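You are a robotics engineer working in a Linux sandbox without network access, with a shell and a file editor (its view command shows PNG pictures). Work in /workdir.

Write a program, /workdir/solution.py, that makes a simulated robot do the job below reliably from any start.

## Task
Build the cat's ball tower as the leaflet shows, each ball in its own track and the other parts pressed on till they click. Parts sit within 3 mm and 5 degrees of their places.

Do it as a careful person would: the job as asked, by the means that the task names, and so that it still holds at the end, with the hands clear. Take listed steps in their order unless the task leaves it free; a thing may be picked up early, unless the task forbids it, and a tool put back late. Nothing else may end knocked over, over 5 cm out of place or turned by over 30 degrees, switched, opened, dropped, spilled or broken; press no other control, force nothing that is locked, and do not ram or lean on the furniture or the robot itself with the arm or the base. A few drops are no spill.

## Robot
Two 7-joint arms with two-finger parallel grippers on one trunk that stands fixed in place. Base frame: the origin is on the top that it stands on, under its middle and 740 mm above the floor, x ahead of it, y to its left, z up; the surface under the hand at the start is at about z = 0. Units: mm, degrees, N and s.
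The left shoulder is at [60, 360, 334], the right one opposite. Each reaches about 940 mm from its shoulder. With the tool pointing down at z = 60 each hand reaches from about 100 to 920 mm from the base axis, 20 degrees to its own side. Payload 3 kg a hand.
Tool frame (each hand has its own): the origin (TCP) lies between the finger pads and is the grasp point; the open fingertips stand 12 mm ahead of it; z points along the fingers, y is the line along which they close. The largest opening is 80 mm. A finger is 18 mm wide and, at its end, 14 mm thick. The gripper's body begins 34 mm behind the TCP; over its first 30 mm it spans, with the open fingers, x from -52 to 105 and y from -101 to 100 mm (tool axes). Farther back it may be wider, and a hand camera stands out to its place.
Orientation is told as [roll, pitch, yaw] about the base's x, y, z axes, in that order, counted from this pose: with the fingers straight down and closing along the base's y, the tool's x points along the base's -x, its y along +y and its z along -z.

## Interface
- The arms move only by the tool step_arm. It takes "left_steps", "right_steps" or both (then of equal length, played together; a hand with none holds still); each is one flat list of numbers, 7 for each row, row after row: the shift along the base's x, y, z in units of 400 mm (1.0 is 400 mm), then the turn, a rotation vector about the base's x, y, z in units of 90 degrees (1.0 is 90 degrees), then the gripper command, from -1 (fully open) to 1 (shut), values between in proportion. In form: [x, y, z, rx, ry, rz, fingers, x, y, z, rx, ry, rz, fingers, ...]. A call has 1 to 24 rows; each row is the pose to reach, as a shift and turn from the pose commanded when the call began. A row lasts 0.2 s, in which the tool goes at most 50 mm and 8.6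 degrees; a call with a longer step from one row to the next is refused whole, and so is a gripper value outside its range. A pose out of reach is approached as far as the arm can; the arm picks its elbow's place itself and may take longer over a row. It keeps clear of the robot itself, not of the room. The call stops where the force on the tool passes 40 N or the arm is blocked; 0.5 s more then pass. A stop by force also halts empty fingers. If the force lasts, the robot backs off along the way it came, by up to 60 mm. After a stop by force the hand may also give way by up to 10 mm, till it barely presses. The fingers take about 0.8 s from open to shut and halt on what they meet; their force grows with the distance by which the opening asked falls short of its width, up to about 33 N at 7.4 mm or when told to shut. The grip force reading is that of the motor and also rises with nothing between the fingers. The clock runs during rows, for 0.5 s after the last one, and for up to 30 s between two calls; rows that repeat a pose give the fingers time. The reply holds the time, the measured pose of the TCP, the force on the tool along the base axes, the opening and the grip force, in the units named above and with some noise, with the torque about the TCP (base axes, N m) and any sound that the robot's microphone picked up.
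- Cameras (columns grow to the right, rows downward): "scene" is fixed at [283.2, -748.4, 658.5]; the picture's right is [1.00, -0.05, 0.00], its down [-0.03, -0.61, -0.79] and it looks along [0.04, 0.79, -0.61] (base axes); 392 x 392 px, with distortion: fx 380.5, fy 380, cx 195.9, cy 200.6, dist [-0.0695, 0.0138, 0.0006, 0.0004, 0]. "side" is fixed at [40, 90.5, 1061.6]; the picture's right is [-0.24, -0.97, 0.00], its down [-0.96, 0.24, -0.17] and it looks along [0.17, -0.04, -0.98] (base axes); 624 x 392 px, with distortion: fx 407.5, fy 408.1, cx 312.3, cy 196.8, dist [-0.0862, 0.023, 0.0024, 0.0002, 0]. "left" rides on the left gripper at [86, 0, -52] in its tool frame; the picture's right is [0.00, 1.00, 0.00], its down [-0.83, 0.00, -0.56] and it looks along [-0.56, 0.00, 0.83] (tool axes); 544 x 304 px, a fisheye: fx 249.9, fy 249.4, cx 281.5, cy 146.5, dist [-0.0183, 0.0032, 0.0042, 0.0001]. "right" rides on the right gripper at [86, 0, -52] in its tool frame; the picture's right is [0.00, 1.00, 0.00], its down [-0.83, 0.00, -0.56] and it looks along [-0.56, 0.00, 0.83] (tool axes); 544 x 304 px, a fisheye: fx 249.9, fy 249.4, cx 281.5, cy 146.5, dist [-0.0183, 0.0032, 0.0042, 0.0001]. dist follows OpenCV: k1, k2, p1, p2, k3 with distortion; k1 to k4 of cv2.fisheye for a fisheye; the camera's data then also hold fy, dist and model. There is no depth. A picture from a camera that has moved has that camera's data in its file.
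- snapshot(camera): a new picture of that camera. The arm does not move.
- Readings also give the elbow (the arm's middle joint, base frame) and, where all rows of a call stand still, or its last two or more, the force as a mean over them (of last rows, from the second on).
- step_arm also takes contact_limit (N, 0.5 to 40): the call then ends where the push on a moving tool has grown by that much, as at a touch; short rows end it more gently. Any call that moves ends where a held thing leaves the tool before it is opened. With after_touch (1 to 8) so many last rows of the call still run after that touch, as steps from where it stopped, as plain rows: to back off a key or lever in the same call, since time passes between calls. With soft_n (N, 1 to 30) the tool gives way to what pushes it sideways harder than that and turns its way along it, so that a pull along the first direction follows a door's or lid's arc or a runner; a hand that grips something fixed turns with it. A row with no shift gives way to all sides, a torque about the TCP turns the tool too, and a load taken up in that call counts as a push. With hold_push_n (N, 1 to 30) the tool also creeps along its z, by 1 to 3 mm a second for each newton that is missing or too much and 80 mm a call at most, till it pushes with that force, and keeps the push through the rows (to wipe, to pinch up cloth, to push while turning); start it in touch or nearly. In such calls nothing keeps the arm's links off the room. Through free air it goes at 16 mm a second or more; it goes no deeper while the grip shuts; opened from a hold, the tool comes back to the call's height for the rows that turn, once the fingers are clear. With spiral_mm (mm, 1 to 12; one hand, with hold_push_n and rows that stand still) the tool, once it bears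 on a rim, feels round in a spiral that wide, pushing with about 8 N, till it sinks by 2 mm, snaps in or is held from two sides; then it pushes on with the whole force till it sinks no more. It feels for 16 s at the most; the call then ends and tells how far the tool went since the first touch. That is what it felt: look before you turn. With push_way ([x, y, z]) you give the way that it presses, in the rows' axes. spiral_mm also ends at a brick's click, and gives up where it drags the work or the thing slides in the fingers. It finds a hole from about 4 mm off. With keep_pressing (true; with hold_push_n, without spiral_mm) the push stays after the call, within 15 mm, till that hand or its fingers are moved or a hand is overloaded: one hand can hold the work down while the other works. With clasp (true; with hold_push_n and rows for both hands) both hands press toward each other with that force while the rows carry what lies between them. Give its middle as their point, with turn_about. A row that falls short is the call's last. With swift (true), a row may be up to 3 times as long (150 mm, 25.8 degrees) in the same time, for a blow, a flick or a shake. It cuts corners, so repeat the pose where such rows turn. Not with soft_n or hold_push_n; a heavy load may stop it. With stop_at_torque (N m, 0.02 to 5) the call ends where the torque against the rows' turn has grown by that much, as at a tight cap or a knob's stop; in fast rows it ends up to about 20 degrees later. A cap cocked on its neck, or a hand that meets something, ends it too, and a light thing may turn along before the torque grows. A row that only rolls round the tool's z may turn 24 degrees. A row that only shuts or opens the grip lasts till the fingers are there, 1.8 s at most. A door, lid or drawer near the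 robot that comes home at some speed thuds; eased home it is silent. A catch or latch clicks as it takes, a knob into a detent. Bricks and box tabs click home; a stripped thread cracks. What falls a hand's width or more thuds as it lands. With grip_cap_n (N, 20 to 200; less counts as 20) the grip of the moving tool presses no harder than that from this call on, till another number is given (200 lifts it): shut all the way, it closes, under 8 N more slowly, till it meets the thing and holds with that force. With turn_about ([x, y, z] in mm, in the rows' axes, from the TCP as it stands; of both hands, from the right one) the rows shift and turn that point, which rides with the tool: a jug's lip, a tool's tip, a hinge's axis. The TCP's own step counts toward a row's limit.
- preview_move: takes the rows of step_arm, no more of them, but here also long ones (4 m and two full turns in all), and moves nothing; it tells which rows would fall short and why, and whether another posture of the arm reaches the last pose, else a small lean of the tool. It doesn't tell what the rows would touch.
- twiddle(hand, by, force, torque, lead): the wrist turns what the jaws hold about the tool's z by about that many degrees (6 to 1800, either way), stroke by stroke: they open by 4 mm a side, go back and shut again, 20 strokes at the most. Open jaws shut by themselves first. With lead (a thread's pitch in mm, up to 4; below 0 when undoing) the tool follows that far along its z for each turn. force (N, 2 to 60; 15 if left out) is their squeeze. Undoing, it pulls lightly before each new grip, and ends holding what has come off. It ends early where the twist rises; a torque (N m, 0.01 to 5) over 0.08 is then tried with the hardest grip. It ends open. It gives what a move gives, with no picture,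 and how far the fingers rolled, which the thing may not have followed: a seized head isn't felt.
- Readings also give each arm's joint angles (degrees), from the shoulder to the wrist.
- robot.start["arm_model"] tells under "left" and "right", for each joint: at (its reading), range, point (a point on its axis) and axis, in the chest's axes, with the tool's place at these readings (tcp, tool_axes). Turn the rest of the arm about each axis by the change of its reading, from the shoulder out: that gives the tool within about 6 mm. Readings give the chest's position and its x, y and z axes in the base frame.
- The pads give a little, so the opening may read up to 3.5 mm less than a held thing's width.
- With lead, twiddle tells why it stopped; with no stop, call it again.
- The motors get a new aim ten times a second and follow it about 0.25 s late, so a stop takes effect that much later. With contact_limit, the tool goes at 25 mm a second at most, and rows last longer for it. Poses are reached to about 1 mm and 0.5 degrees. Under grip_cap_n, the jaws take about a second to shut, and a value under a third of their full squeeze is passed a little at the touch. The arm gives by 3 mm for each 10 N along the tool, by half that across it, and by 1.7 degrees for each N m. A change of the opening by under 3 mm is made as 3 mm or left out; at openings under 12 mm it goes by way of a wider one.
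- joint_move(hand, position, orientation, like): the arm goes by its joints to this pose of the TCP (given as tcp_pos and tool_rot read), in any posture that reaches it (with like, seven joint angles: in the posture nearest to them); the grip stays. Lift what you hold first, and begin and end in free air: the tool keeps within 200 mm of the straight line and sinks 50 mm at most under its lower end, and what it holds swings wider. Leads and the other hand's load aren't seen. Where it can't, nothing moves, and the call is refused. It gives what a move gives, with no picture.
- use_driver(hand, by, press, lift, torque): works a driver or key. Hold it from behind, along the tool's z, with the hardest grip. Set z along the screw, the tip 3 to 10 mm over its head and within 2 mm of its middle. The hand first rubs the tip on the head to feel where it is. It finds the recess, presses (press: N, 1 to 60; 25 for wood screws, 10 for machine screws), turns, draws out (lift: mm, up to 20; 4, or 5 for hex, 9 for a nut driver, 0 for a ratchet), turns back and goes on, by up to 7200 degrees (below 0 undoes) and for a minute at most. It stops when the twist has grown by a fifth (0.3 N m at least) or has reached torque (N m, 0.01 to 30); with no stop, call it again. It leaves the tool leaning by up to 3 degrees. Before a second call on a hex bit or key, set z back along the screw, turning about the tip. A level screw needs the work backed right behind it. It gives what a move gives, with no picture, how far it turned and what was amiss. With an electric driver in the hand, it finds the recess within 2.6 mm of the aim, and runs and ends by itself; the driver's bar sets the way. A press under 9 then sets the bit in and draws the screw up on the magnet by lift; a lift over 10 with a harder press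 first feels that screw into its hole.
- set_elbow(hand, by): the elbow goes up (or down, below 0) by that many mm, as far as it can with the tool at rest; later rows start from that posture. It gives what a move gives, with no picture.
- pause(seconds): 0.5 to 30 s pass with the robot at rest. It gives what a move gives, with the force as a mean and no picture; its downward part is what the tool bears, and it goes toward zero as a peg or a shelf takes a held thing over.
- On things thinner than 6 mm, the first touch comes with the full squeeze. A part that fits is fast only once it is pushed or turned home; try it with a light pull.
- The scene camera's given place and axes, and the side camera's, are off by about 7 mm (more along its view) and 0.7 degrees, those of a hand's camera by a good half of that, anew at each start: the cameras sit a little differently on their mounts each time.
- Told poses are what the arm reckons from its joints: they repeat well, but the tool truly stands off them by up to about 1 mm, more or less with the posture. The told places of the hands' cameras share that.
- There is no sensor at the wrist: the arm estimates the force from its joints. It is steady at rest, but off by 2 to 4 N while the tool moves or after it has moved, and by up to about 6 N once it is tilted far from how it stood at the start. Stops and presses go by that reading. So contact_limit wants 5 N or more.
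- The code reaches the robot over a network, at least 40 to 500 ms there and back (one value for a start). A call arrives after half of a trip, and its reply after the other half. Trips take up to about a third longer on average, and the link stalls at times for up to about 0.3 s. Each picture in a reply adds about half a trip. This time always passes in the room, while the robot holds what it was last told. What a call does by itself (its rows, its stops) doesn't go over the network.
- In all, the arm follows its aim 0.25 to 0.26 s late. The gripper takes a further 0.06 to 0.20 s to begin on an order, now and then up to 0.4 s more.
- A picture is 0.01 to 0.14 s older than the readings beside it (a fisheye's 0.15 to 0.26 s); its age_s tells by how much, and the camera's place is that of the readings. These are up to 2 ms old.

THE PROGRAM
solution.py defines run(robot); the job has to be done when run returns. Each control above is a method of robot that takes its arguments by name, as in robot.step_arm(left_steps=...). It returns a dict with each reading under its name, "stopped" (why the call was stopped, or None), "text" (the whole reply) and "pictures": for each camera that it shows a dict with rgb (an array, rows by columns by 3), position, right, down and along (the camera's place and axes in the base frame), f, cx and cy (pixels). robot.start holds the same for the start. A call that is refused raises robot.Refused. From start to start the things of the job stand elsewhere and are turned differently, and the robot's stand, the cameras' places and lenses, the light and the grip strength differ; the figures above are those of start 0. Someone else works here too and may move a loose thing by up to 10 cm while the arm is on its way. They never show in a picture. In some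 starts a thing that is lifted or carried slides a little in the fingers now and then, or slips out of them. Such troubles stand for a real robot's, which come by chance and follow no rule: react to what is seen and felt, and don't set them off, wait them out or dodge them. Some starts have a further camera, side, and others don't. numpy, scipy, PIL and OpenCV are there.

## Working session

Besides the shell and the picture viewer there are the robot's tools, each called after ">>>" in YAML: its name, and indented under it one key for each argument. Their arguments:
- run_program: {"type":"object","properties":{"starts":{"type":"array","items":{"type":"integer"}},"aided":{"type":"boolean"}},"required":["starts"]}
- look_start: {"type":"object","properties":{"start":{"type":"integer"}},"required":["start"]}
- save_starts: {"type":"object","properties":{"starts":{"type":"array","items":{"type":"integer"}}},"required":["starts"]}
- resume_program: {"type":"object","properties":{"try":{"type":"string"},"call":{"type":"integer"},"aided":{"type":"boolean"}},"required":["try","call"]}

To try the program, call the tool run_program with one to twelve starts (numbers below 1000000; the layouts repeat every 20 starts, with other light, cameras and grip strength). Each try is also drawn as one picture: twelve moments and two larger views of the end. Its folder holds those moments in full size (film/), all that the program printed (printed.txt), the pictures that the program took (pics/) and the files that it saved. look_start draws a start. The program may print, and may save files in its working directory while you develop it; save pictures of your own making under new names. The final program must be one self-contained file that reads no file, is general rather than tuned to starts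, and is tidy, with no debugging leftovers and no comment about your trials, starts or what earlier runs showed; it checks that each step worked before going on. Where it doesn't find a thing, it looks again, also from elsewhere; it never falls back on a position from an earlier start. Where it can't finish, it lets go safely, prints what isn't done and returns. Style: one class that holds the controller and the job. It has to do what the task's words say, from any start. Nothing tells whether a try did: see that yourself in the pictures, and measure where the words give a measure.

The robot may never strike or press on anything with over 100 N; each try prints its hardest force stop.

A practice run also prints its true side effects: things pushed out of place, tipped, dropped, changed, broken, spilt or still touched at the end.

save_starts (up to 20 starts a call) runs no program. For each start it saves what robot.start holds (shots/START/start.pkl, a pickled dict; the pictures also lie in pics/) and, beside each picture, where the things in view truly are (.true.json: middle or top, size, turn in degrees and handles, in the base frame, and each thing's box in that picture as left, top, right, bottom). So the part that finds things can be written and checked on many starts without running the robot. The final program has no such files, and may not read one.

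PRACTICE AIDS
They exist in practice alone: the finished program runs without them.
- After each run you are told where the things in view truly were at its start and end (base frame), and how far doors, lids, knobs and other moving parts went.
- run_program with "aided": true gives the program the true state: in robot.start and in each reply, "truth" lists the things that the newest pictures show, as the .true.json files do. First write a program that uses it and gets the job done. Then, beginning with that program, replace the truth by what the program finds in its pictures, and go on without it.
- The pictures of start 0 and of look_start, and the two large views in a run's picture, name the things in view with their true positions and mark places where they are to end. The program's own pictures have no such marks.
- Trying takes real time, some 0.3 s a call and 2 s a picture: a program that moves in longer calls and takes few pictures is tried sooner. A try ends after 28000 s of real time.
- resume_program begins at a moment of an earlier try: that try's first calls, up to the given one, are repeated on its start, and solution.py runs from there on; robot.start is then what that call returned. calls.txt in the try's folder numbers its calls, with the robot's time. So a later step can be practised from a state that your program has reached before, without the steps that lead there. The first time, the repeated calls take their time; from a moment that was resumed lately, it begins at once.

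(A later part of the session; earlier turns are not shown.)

View /workdir/runs/046_start43/film.png

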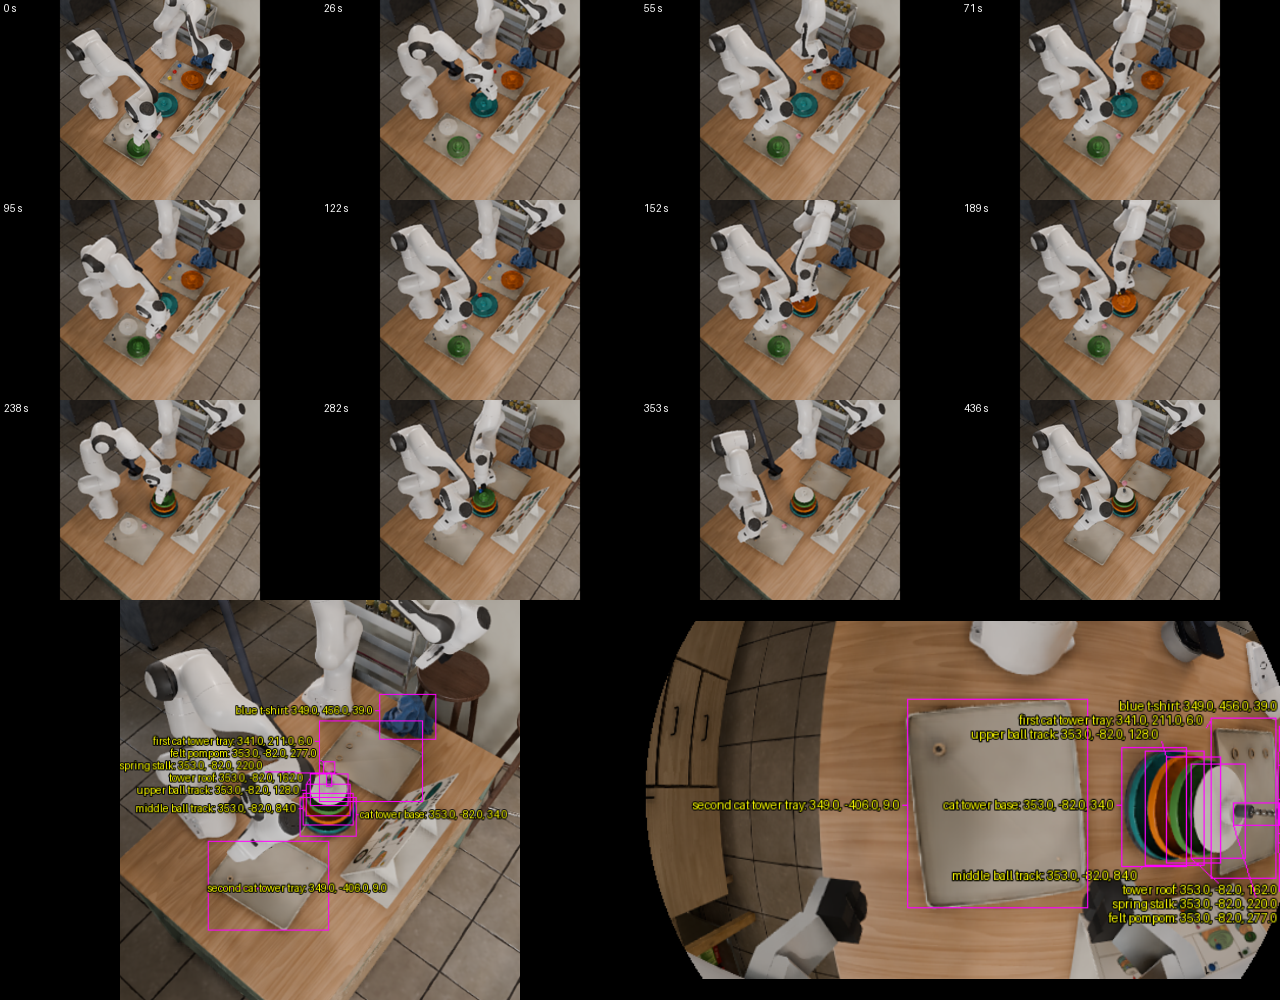

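>>> run_program:
  starts: [50,51,52,53,54,55,56,57,58,59]
  aided: false

```text
start 50: the program ran to its end; ended at 449 s after 261 calls; force stops 0; side effects: none; picture: runs/047_start50/film.png
truly, at the start (base frame, mm): cat tower base middle [324.0, -37.0, 34.0], turned 12.0 degrees; track ball middle [237.0, 280.0, 22.0], turned -89.0 degrees; track ball middle [237.0, 205.0, 22.0], turned -89.0 degrees; track ball middle [236.0, 355.0, 22.0], turned -89.0 degrees; middle ball track middle [391.0, 292.0, 32.0], turned -89.0 degrees; upper ball track middle [422.0, -365.0, 32.0], turned -85.0 degrees; tower roof middle [267.0, -290.0, 22.0], turned -85.0 degrees; spring stalk middle [263.0, -424.0, 58.0], turned -85.0 degrees; felt pompom middle [425.0, -220.0, 21.0], turned 126.0 degrees; cat tower leaflet middle [635.0, -40.0, 133.0], turned -90.0 degrees; second cat tower tray middle [351.0, -331.0, 9.0], turned -85.0 degrees; first cat tower tray middle [342.0, 271.0, 6.0], turned -89.0 degrees
truly, at the end (base frame, mm): cat tower base middle [324.0, -37.0, 34.0], turned 12.0 degrees; track ball middle [255.0, 2.0, 33.0], turned -77.0 degrees; track ball middle [268.0, -5.0, 77.0], turned -105.0 degrees; track ball middle [277.0, -12.0, 121.0], turned -75.0 degrees; middle ball track middle [324.0, -37.0, 84.0], turned -119.0 degrees; upper ball track middle [324.0, -37.0, 128.0], turned -55.0 degrees; tower roof middle [324.0, -37.0, 162.0], turned -71.0 degrees; spring stalk middle [324.0, -37.0, 220.0], turned -39.0 degrees; felt pompom middle [324.0, -37.0, 277.0], turned 66.0 degrees; blue t-shirt middle [349.0, 505.0, 39.0], its own corners (two of the hem, then the upper outer ends) [[353.0, 428.0, 7.0], [322.0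, 511.0, 2.0], [449.0, 525.0, 1.0], [277.0, 449.0, 3.0]], the middle of its top edge [424.0, 566.0, 7.0], 15% lying open; second cat tower tray middle [351.0, -331.0, 9.0], turned -85.0 degrees; first cat tower tray middle [342.0, 272.0, 6.0], turned -90.0 degrees
adding the orange part: the orange part has moved
adding the orange part: the orange part has moved
The tower is built.

start 51: the program ran to its end; ended at 408 s after 247 calls; force stops 0; side effects: none; picture: runs/047_start51/film.png
truly, at the start (base frame, mm): cat tower base middle [345.0, 14.0, 34.0], turned 91.0 degrees; track ball middle [228.0, 304.0, 22.0], turned -86.0 degrees; track ball middle [234.0, 229.0, 22.0], turned -86.0 degrees; track ball middle [223.0, 379.0, 22.0], turned -86.0 degrees; middle ball track middle [382.0, 325.0, 32.0], turned -86.0 degrees; upper ball track middle [408.0, -332.0, 32.0], turned -92.0 degrees; tower roof middle [262.0, -239.0, 22.0], turned -92.0 degrees; spring stalk middle [243.0, -372.0, 58.0], turned -92.0 degrees; felt pompom middle [379.0, -209.0, 21.0], turned -73.0 degrees; cat tower leaflet middle [635.0, -73.0, 133.0], turned -91.0 degrees; second cat tower tray middle [341.0, -290.0, 9.0], turned -92.0 degrees; first cat tower tray middle [334.0, 302.0, 6.0], turned -86.0 degrees; blue t-shirt middle [349.0, 555.0, 39.0], its own corners (two of the hem, then the upper outer ends) [[353.0, 478.0, 7.0], [322.0, 561.0, 2.0], [449.0, 575.0, 1.0], [277.0, 499.0, 3.0]], the middle of its top edge [424.0, 616.0, 7.0], 15% lying open
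truly, at the end (base frame, mm): cat tower base middle [345.0, 14.0, 34.0], turned 91.0 degrees; track ball middle [277.0, 54.0, 33.0], turned -78.0 degrees; track ball middle [289.0, 46.0, 77.0], turned -103.0 degrees; track ball middle [299.0, 41.0, 121.0], turned -94.0 degrees; middle ball track middle [345.0, 14.0, 84.0], turned -116.0 degrees; upper ball track middle [345.0, 14.0, 128.0], turned -62.0 degrees; tower roof middle [345.0, 14.0, 162.0], turned -77.0 degrees; spring stalk middle [345.0, 14.0, 220.0], turned -62.0 degrees; felt pompom middle [345.0, 14.0, 277.0], turned -53.0 degrees; blue t-shirt middle [349.0, 555.0, 39.0], its own corners (two of the hem, then the upper outer ends) [[353.0, 478.0, 7.0], [322.0, 561.0, 2.0], [449.0, 575.0, 1.0], [277.0, 499.0, 3.0]], the middle of its top edge [424.0, 616.0, 7.0], 15% lying open; first cat tower tray middle [334.0, 302.0, 6.0], turned -86.0 degrees; second cat tower tray middle [341.0, -290.0, 9.0], turned -92.0 degrees
The tower is built.

start 52: the program ran to its end; ended at 408 s after 249 calls; force stops 0; side effects: none; picture: runs/047_start52/film.png
truly, at the start (base frame, mm): cat tower base middle [252.0, -35.0, 34.0], turned -165.0 degrees; track ball middle [206.0, 272.0, 22.0], turned -91.0 degrees; track ball middle [204.0, 197.0, 22.0], turned -91.0 degrees; track ball middle [207.0, 347.0, 22.0], turned -91.0 degrees; middle ball track middle [361.0, 279.0, 32.0], turned -91.0 degrees; upper ball track middle [366.0, -363.0, 32.0], turned -90.0 degrees; tower roof middle [218.0, -274.0, 22.0], turned -90.0 degrees; spring stalk middle [203.0, -407.0, 58.0], turned -90.0 degrees; felt pompom middle [363.0, -228.0, 21.0], turned 117.0 degrees; cat tower leaflet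 middle [595.0, -60.0, 133.0], turned -90.0 degrees; second cat tower tray middle [298.0, -322.0, 9.0], turned -90.0 degrees; first cat tower tray middle [311.0, 260.0, 6.0], turned -91.0 degrees
truly, at the end (base frame, mm): cat tower base middle [250.0, -36.0, 34.0], turned -164.0 degrees; track ball middle [183.0, 3.0, 33.0], turned -81.0 degrees; track ball middle [194.0, -4.0, 77.0], turned -93.0 degrees; track ball middle [205.0, -9.0, 121.0], turned -88.0 degrees; middle ball track middle [250.0, -36.0, 84.0], turned -105.0 degrees; upper ball track middle [250.0, -36.0, 128.0], turned -60.0 degrees; tower roof middle [250.0, -36.0, 162.0], turned -76.0 degrees; spring stalk middle [250.0, -36.0, 220.0], turned -45.0 degrees; felt pompom middle [250.0, -36.0, 277.0], turned 87.0 degrees; blue t-shirt middle [299.0, 505.0, 39.0], its own corners (two of the hem, then the upper outer ends) [[303.0, 428.0, 7.0], [272.0, 511.0, 2.0], [399.0, 525.0, 1.0], [227.0, 449.0, 3.0]], the middle of its top edge [374.0, 566.0, 7.0], 15% lying open; second cat tower tray middle [298.0, -322.0, 9.0], turned -90.0 degrees; first cat tower tray middle [311.0, 260.0, 6.0], turned -91.0 degrees
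The tower is built.

start 53: the program ran to its end; ended at 418 s after 250 calls; force stops 0; side effects: none; picture: runs/047_start53/film.png
truly, at the start (base frame, mm): cat tower base middle [315.0, -34.0, 34.0], turned -72.0 degrees; track ball middle [289.0, 268.0, 22.0], turned -88.0 degrees; track ball middle [291.0, 193.0, 22.0], turned -88.0 degrees; track ball middle [287.0, 343.0, 22.0], turned -88.0 degrees; middle ball track middle [444.0, 283.0, 32.0], turned -88.0 degrees; upper ball track middle [453.0, -420.0, 32.0], turned -97.0 degrees; tower roof middle [317.0, -315.0, 22.0], turned -97.0 degrees; spring stalk middle [286.0, -445.0, 58.0], turned -97.0 degrees; felt pompom middle [498.0, 76.0, 17.0], turned 108.0 degrees; first cat tower tray middle [394.0, 261.0, 6.0], turned -88.0 degrees; blue t-shirt middle [399.0, 506.0, 39.0], its own corners (two of the hem, then the upper outer ends) [[403.0, 428.0, 7.0], [372.0, 511.0, 2.0], [498.0, 525.0, 1.0], [327.0, 449.0, 3.0]], the middle of its top edge [474.0, 566.0, 7.0], 15% lying open; cat tower leaflet middle [692.0, -37.0, 133.0], turned -90.0 degrees; second cat tower tray middle [390.0, -373.0, 9.0], turned -97.0 degrees
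truly, at the end (base frame, mm): cat tower base middle [315.0, -34.0, 34.0], turned -72.0 degrees; track ball middle [248.0, 5.0, 33.0], turned -89.0 degrees; track ball middle [259.0, -1.0, 77.0], turned -103.0 degrees; track ball middle [269.0, -7.0, 121.0], turned -159.0 degrees; middle ball track middle [315.0, -34.0, 84.0], turned -118.0 degrees; upper ball track middle [315.0, -34.0, 128.0], turned -67.0 degrees; tower roof middle [315.0, -34.0, 162.0], turned -68.0 degrees; spring stalk middle [315.0, -34.0, 220.0], turned -51.0 degrees; felt pompom middle [315.0, -34.0, 277.0], turned 119.0 degrees; blue t-shirt middle [399.0, 506.0, 39.0], its own corners (two of the hem, then the upper outer ends) [[403.0, 428.0, 7.0], [372.0, 511.0, 2.0], [498.0, 525.0, 1.0], [327.0, 449.0, 3.0]], the middle of its top edge [474.0, 566.0, 7.0], 15% lying open; second cat tower tray middle [390.0, -373.0, 9.0], turned -97.0 degrees; first cat tower tray middle [394.0, 262.0, 6.0], turned -88.0 degrees
The tower is built.

start 54: the program ran to its end; ended at 461 s after 272 calls; force stops 0; side effects: none; picture: runs/047_start54/film.png
truly, at the start (base frame, mm): cat tower base middle [315.0, -90.0, 34.0], turned -7.0 degrees; track ball middle [230.0, 227.0, 22.0], turned -90.0 degrees; track ball middle [229.0, 152.0, 22.0], turned -90.0 degrees; track ball middle [230.0, 302.0, 22.0], turned -90.0 degrees; middle ball track middle [385.0, 236.0, 32.0], turned -90.0 degrees; upper ball track middle [414.0, -402.0, 32.0], turned -88.0 degrees; tower roof middle [263.0, -320.0, 22.0], turned -88.0 degrees; spring stalk middle [253.0, -453.0, 58.0], turned -88.0 degrees; felt pompom middle [383.0, -249.0, 21.0], turned 151.0 degrees; cat tower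 leaflet middle [636.0, -72.0, 133.0], turned -87.0 degrees; second cat tower tray middle [345.0, -365.0, 9.0], turned -88.0 degrees; first cat tower tray middle [335.0, 217.0, 6.0], turned -90.0 degrees
truly, at the end (base frame, mm): cat tower base middle [315.0, -89.0, 34.0], turned -7.0 degrees; track ball middle [247.0, -50.0, 33.0], turned -81.0 degrees; track ball middle [257.0, -57.0, 77.0], turned -91.0 degrees; track ball middle [267.0, -62.0, 121.0], turned -73.0 degrees; middle ball track middle [315.0, -89.0, 84.0], turned -105.0 degrees; upper ball track middle [315.0, -89.0, 128.0], turned -58.0 degrees; tower roof middle [315.0, -89.0, 162.0], turned -54.0 degrees; spring stalk middle [315.0, -89.0, 220.0], turned -49.0 degrees; felt pompom middle [315.0, -89.0, 277.0], turned 91.0 degrees; blue t-shirt middle [349.0, 456.0, 39.0], its own corners (two of the hem, then the upper outer ends) [[353.0, 378.0, 7.0], [322.0, 461.0, 2.0], [448.0, 475.0, 1.0], [277.0, 399.0, 3.0]], the middle of its top edge [424.0, 516.0, 7.0], 15% lying open; second cat tower tray middle [345.0, -365.0, 9.0], turned -88.0 degrees; first cat tower tray middle [334.0, 217.0, 6.0], turned -90.0 degrees
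adding the orange part: the orange part has moved
adding the orange part: the orange part has moved
The tower is built.

start 55: the program ran to its end; ended at 458 s after 248 calls; force stops 0; side effects: none; picture: runs/047_start55/film.png
truly, at the start (base frame, mm): cat tower base middle [376.0, -14.0, 34.0], turned -98.0 degrees; track ball middle [281.0, 271.0, 22.0], turned -83.0 degrees; track ball middle [290.0, 196.0, 22.0], turned -83.0 degrees; track ball middle [272.0, 345.0, 22.0], turned -83.0 degrees; middle ball track middle [434.0, 299.0, 32.0], turned -83.0 degrees; upper ball track middle [464.0, -332.0, 32.0], turned -89.0 degrees; tower roof middle [315.0, -245.0, 22.0], turned -89.0 degrees; spring stalk middle [301.0, -378.0, 58.0], turned -89.0 degrees; felt pompom middle [431.0, -193.0, 21.0], turned 12.0 degrees; cat tower leaflet middle [688.0, -67.0, 133.0], turned -89.0 degrees; second cat tower tray middle [395.0, -293.0, 9.0], turned -89.0 degrees; first cat tower tray middle [387.0, 273.0, 6.0], turned -83.0 degrees; blue t-shirt middle [399.0, 556.0, 39.0], its own corners (two of the hem, then the upper outer ends) [[403.0, 478.0, 7.0], [372.0, 561.0, 2.0], [498.0, 575.0, 1.0], [327.0, 499.0, 3.0]], the middle of its top edge [474.0, 616.0, 7.0], 15% lying open
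truly, at the end (base frame, mm): cat tower base middle [376.0, -14.0, 34.0], turned -98.0 degrees; track ball middle [308.0, 25.0, 33.0], turned -85.0 degrees; track ball middle [319.0, 18.0, 77.0], turned -98.0 degrees; track ball middle [330.0, 12.0, 121.0], turned -89.0 degrees; middle ball track middle [376.0, -14.0, 84.0], turned -113.0 degrees; upper ball track middle [376.0, -14.0, 128.0], turned -59.0 degrees; tower roof middle [376.0, -14.0, 162.0], turned -76.0 degrees; spring stalk middle [376.0, -14.0, 220.0], turned -60.0 degrees; felt pompom middle [376.0, -14.0, 277.0], turned -33.0 degrees; blue t-shirt middle [399.0, 556.0, 39.0], its own corners (two of the hem, then the upper outer ends) [[403.0, 478.0, 7.0], [372.0, 561.0, 2.0], [498.0, 575.0, 1.0], [327.0, 499.0, 3.0]], the middle of its top edge [474.0, 616.0, 7.0], 15% lying open; second cat tower tray middle [395.0, -293.0, 9.0], turned -89.0 degrees; first cat tower tray middle [387.0, 273.0, 6.0], turned -83.0 degrees
The tower is built.

start 56: the program ran to its end; ended at 447 s after 282 calls; force stops 0; side effects: none; picture: runs/047_start56/film.png
truly, at the start (base frame, mm): cat tower base middle [365.0, -30.0, 34.0], turned -92.0 degrees; track ball middle [279.0, 270.0, 22.0], turned -90.0 degrees; track ball middle [280.0, 195.0, 22.0], turned -90.0 degrees; track ball middle [279.0, 345.0, 22.0], turned -90.0 degrees; middle ball track middle [434.0, 281.0, 32.0], turned -90.0 degrees; upper ball track middle [461.0, -400.0, 32.0], turned -85.0 degrees; tower roof middle [306.0, -326.0, 22.0], turned -85.0 degrees; spring stalk middle [303.0, -460.0, 58.0], turned -85.0 degrees; felt pompom middle [519.0, -38.0, 17.0], turned -99.0 degrees; first cat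 tower tray middle [384.0, 261.0, 6.0], turned -90.0 degrees; cat tower leaflet middle [672.0, 32.0, 133.0], turned -94.0 degrees; second cat tower tray middle [390.0, -367.0, 9.0], turned -85.0 degrees; blue t-shirt middle [399.0, 505.0, 39.0], its own corners (two of the hem, then the upper outer ends) [[403.0, 428.0, 7.0], [372.0, 511.0, 2.0], [499.0, 525.0, 1.0], [327.0, 449.0, 3.0]], the middle of its top edge [474.0, 566.0, 7.0], 15% lying open
truly, at the end (base frame, mm): cat tower base middle [364.0, -28.0, 34.0], turned -92.0 degrees; track ball middle [297.0, 10.0, 33.0], turned -119.0 degrees; track ball middle [307.0, 4.0, 77.0], turned -105.0 degrees; track ball middle [317.0, -1.0, 121.0], turned -77.0 degrees; middle ball track middle [364.0, -28.0, 84.0], turned -120.0 degrees; upper ball track middle [364.0, -28.0, 128.0], turned -54.0 degrees; tower roof middle [364.0, -28.0, 162.0], turned -50.0 degrees; spring stalk middle [364.0, -28.0, 220.0], turned -39.0 degrees; felt pompom middle [364.0, -28.0, 277.0], turned -129.0 degrees; blue t-shirt middle [399.0, 505.0, 39.0], its own corners (two of the hem, then the upper outer ends) [[403.0, 428.0, 7.0], [372.0, 511.0, 2.0], [499.0, 525.0, 1.0], [327.0, 449.0, 3.0]], the middle of its top edge [474.0, 566.0, 7.0], 15% lying open; second cat tower tray middle [389.0, -361.0, 9.0], turned -84.0 degrees; first cat tower tray middle [384.0, 261.0, 6.0], turned -90.0 degrees
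adding the roof part: the roof part slipped out of the fingers
The tower is built.

start 57: the program ran to its end; ended at 403 s after 254 calls; force stops 0; side effects: none; picture: runs/047_start57/film.png
truly, at the start (base frame, mm): cat tower base middle [288.0, -42.0, 34.0], turned -62.0 degrees; track ball middle [250.0, 262.0, 22.0], turned -90.0 degrees; track ball middle [250.0, 187.0, 22.0], turned -90.0 degrees; track ball middle [251.0, 337.0, 22.0], turned -90.0 degrees; middle ball track middle [405.0, 271.0, 32.0], turned -90.0 degrees; upper ball track middle [407.0, -384.0, 32.0], turned -92.0 degrees; tower roof middle [262.0, -292.0, 22.0], turned -92.0 degrees; spring stalk middle [243.0, -425.0, 58.0], turned -92.0 degrees; felt pompom middle [489.0, -65.0, 17.0], turned 143.0 degrees; cat tower leaflet middle [634.0, -10.0, 133.0], turned -88.0 degrees; first cat tower tray middle [355.0, 252.0, 6.0], turned -90.0 degrees; second cat tower tray middle [340.0, -343.0, 9.0], turned -92.0 degrees; blue t-shirt middle [349.0, 505.0, 39.0], its own corners (two of the hem, then the upper outer ends) [[353.0, 428.0, 7.0], [322.0, 511.0, 2.0], [449.0, 525.0, 1.0], [277.0, 449.0, 3.0]], the middle of its top edge [424.0, 566.0, 7.0], 15% lying open
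truly, at the end (base frame, mm): cat tower base middle [287.0, -41.0, 34.0], turned -62.0 degrees; track ball middle [220.0, -2.0, 33.0], turned -79.0 degrees; track ball middle [231.0, -8.0, 77.0], turned -106.0 degrees; track ball middle [242.0, -15.0, 121.0], turned -144.0 degrees; middle ball track middle [287.0, -41.0, 84.0], turned -106.0 degrees; upper ball track middle [287.0, -41.0, 128.0], turned -62.0 degrees; tower roof middle [287.0, -41.0, 162.0], turned -76.0 degrees; spring stalk middle [287.0, -41.0, 220.0], turned -47.0 degrees; felt pompom middle [287.0, -41.0, 277.0], turned 157.0 degrees; blue t-shirt middle [349.0, 505.0, 39.0], its own corners (two of the hem, then the upper outer ends) [[353.0, 428.0, 7.0], [322.0, 511.0, 2.0], [449.0, 525.0, 1.0], [277.0, 449.0, 3.0]], the middle of its top edge [424.0, 566.0, 7.0], 15% lying open; second cat tower tray middle [340.0, -343.0, 9.0], turned -92.0 degrees; first cat tower tray middle [355.0, 252.0, 6.0], turned -90.0 degrees
adding the orange part: the orange part has moved
The tower is built.

start 58: the program ran to its end; ended at 442 s after 288 calls; force stops 0; side effects: none; picture: runs/047_start58/film.png
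truly, at the start (base frame, mm): cat tower base middle [316.0, -16.0, 34.0], turned -90.0 degrees; track ball middle [233.0, 253.0, 22.0], turned -90.0 degrees; track ball middle [233.0, 178.0, 22.0], turned -90.0 degrees; track ball middle [233.0, 328.0, 22.0], turned -90.0 degrees; middle ball track middle [388.0, 263.0, 32.0], turned -90.0 degrees; upper ball track middle [410.0, -374.0, 32.0], turned -91.0 degrees; tower roof middle [264.0, -283.0, 22.0], turned -91.0 degrees; spring stalk middle [246.0, -416.0, 58.0], turned -91.0 degrees; felt pompom middle [476.0, -183.0, 17.0], turned -101.0 degrees; cat tower leaflet middle [635.0, -80.0, 133.0], turned -91.0 degrees; first cat tower tray middle [338.0, 243.0, 6.0], turned -90.0 degrees; second cat tower tray middle [343.0, -333.0, 9.0], turned -91.0 degrees; blue t-shirt middle [349.0, 505.0, 39.0], its own corners (two of the hem, then the upper outer ends) [[353.0, 428.0, 7.0], [322.0, 511.0, 2.0], [449.0, 525.0, 1.0], [277.0, 449.0, 3.0]], the middle of its top edge [424.0, 566.0, 7.0], 15% lying open
truly, at the end (base frame, mm): cat tower base middle [315.0, -16.0, 34.0], turned -89.0 degrees; track ball middle [247.0, 23.0, 33.0], turned -77.0 degrees; track ball middle [260.0, 15.0, 77.0], turned -90.0 degrees; track ball middle [270.0, 10.0, 121.0], turned -95.0 degrees; middle ball track middle [315.0, -16.0, 84.0], turned -105.0 degrees; upper ball track middle [315.0, -16.0, 128.0], turned -60.0 degrees; tower roof middle [315.0, -16.0, 162.0], turned -77.0 degrees; spring stalk middle [315.0, -16.0, 220.0], turned -46.0 degrees; felt pompom middle [315.0, -16.0, 277.0], turned -146.0 degrees; blue t-shirt middle [349.0, 505.0, 39.0], its own corners (two of the hem, then the upper outer ends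) [[353.0, 428.0, 7.0], [322.0, 511.0, 2.0], [449.0, 525.0, 1.0], [277.0, 449.0, 3.0]], the middle of its top edge [424.0, 566.0, 7.0], 15% lying open; second cat tower tray middle [343.0, -333.0, 9.0], turned -91.0 degrees; first cat tower tray middle [338.0, 243.0, 6.0], turned -90.0 degrees
The tower is built.

start 59: the program ran to its end; ended at 354 s after 291 calls; force stops 0; side effects: none; picture: runs/047_start59/film.png
truly, at the start (base frame, mm): cat tower base middle [276.0, -31.0, 34.0], turned -164.0 degrees; track ball middle [255.0, 258.0, 22.0], turned -90.0 degrees; track ball middle [255.0, 183.0, 22.0], turned -90.0 degrees; track ball middle [255.0, 333.0, 22.0], turned -90.0 degrees; middle ball track middle [410.0, 269.0, 32.0], turned -90.0 degrees; upper ball track middle [411.0, -386.0, 32.0], turned -94.0 degrees; tower roof middle [270.0, -287.0, 22.0], turned -94.0 degrees; spring stalk middle [245.0, -419.0, 58.0], turned -94.0 degrees; felt pompom middle [427.0, -243.0, 21.0], turned 99.0 degrees; first cat tower tray middle [360.0, 249.0, 6.0], turned -90.0 degrees; cat tower leaflet middle [642.0, -24.0, 133.0], turned -89.0 degrees; second cat tower tray middle [346.0, -341.0, 9.0], turned -94.0 degrees; blue t-shirt middle [349.0, 506.0, 39.0], its own corners (two of the hem, then the upper outer ends) [[353.0, 428.0, 7.0], [322.0, 511.0, 2.0], [448.0, 525.0, 1.0], [277.0, 449.0, 3.0]], the middle of its top edge [424.0, 566.0, 7.0], 15% lying open
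truly, at the end (base frame, mm): cat tower base middle [276.0, -31.0, 34.0], turned -164.0 degrees; track ball middle [209.0, 5.0, 33.0], turned -88.0 degrees; track ball middle [255.0, 184.0, 22.0], turned -90.0 degrees; track ball middle [255.0, 334.0, 22.0], turned -90.0 degrees; middle ball track middle [410.0, 269.0, 32.0], turned -90.0 degrees; upper ball track middle [411.0, -386.0, 32.0], turned -94.0 degrees; tower roof middle [270.0, -287.0, 22.0], turned -94.0 degrees; spring stalk middle [245.0, -419.0, 58.0], turned -94.0 degrees; felt pompom middle [427.0, -243.0, 21.0], turned 99.0 degrees; blue t-shirt middle [349.0, 506.0, 39.0], its own corners (two of the hem, then the upper outer ends) [[353.0, 428.0, 7.0], [322.0, 511.0, 2.0], [448.0, 525.0, 1.0], [277.0, 449.0, 3.0]], the middle of its top edge [424.0, 566.0, 7.0], 15% lying open; second cat tower tray middle [346.0, -341.0, 9.0], turned -94.0 degrees; first cat tower tray middle [360.0, 249.0, 6.0], turned -90.0 degrees
adding the red part: the red ball met something over its track
adding the red part: the red part slipped out of the fingers
adding the red part: the red part is nowhere to be seen
adding the red part: the red part is nowhere to be seen
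adding the red part: the red part is nowhere to be seen
adding the red part: the red part is nowhere to be seen
adding the red part: the red part is nowhere to be seen
adding the red part: the red part is nowhere to be seen
gave up adding the red part
Not on the tower: red, orange, yellow, green, blue, roof, stalk, pompom
```

View /workdir/runs/047_start59/film.png

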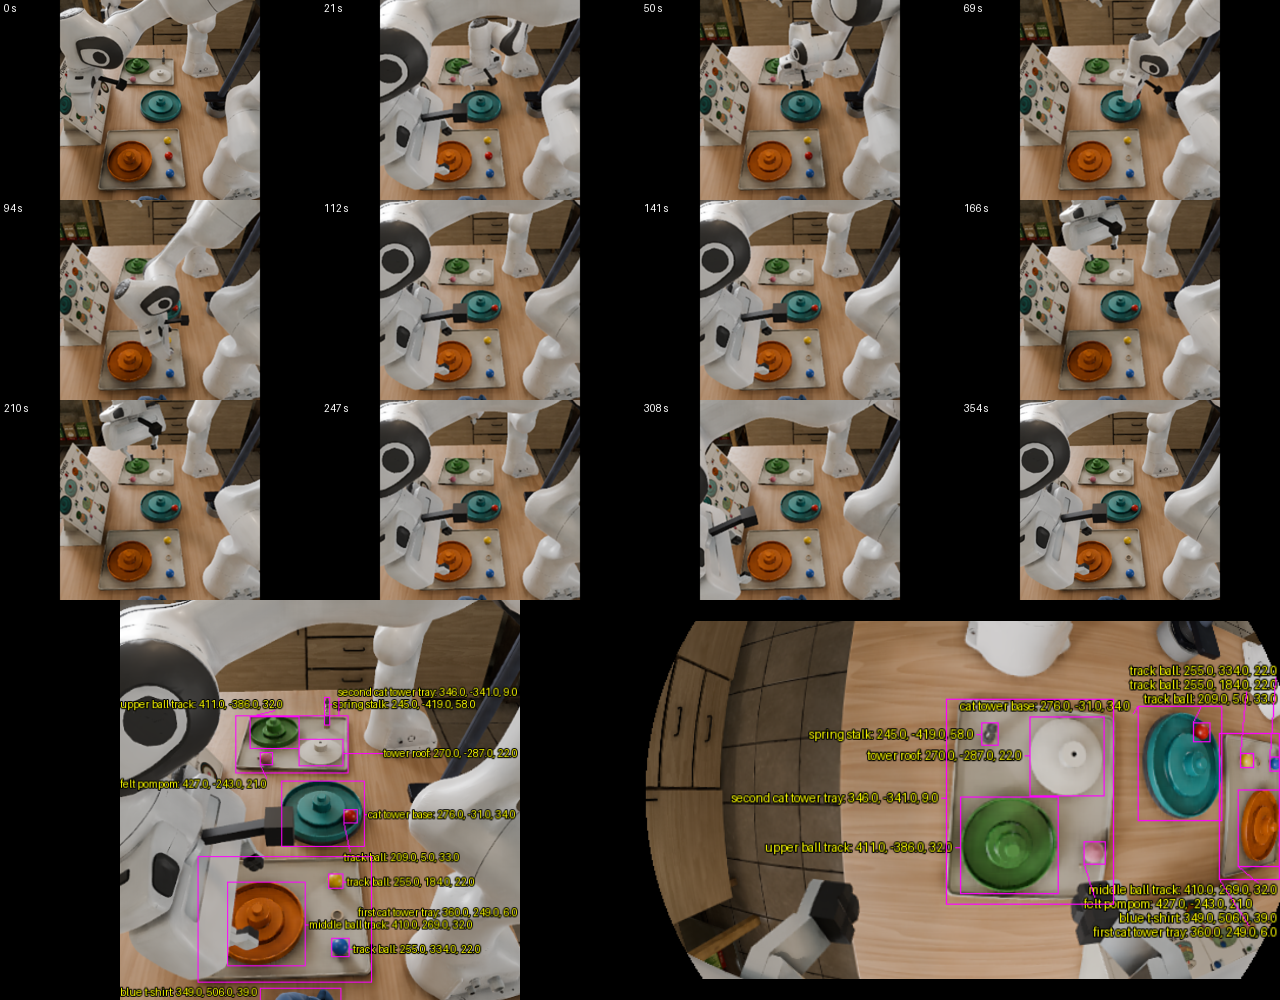

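```bash
cd /workdir && head -80 runs/047_start59/calls.txt | cut -c1-260; ls runs/047_start59/pics | grep png | head -60
```

```text
1 1.9 s step_arm
2 3.6 s step_arm
3 3.8 s preview_move
4 6.1 s step_arm
5 6.3 s snapshot
6 6.7 s preview_move
7 8.8 s step_arm
8 9.0 s snapshot
9 15.5 s preview_move
10 17.6 s step_arm
11 17.9 s preview_move
12 21.0 s step_arm
13 21.2 s snapshot
14 21.9 s preview_move
15 26.8 s step_arm
16 27.0 s snapshot
17 28.2 s preview_move
18 31.8 s step_arm
19 32.0 s preview_move
20 36.0 s step_arm
21 36.1 s snapshot
22 36.8 s preview_move
23 41.7 s step_arm
24 41.9 s snapshot
25 49.6 s step_arm
26 50.0 s preview_move
27 52.7 s step_arm
28 52.9 s snapshot
29 55.3 s step_arm
30 55.5 s snapshot
31 57.0 s step_arm
32 59.3 s step_arm
33 61.0 s step_arm
34 62.1 s step_arm
35 64.2 s step_arm
36 64.6 s preview_move
37 65.9 s step_arm
38 69.0 s step_arm
39 69.2 s snapshot
40 71.7 s step_arm
41 73.7 s step_arm
42 76.6 s step_arm
43 76.9 s preview_move
44 78.6 s step_arm
45 78.8 s snapshot
46 81.3 s step_arm
47 83.2 s step_arm
48 85.4 s step_arm
49 88.7 s step_arm
50 89.0 s preview_move
51 91.9 s step_arm
52 93.2 s step_arm
53 93.4 s snapshot
54 93.9 s preview_move
55 96.6 s step_arm
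56 96.9 s snapshot
57 97.4 s preview_move
58 99.5 s step_arm
59 99.7 s preview_move
60 101.8 s step_arm
61 102.0 s snapshot
62 102.5 s preview_move
63 104.6 s step_arm
64 104.8 s preview_move
65 106.9 s step_arm
66 107.1 s snapshot
67 107.6 s preview_move
68 109.7 s step_arm
69 110.0 s preview_move
70 112.1 s step_arm
71 112.2 s snapshot
72 112.7 s preview_move
73 114.8 s step_arm
74 115.0 s preview_move
75 118.0 s step_arm
76 118.1 s snapshot
77 118.6 s preview_move
78 121.5 s step_arm
79 121.8 s preview_move
80 124.7 s step_arm
000_left.png
000_right.png
000_scene.png
000_side.png
006_left.png
009_right.png
016_right.png
020_right.png
026_left.png
030_left.png
035_left.png
038_left.png
049_left.png
056_left.png
066_left.png
070_left.png
076_right.png
082_left.png
088_right.png
093_left.png
100_right.png
105_left.png
111_right.png
114_right.png
120_left.png
126_right.png
131_left.png
137_right.png
143_left.png
148_right.png
154_left.png
159_right.png
165_left.png
170_right.png
176_left.png
181_right.png
187_left.png
192_right.png
197_left.png
203_right.png
208_left.png
214_right.png
219_left.png
225_right.png
230_left.png
235_right.png
241_left.png
246_right.png
252_left.png
257_right.png
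262_left.png
268_right.png
273_left.png
278_right.png
284_left.png
289_right.png
294_left.png
299_right.png
305_left.png
310_right.png
```

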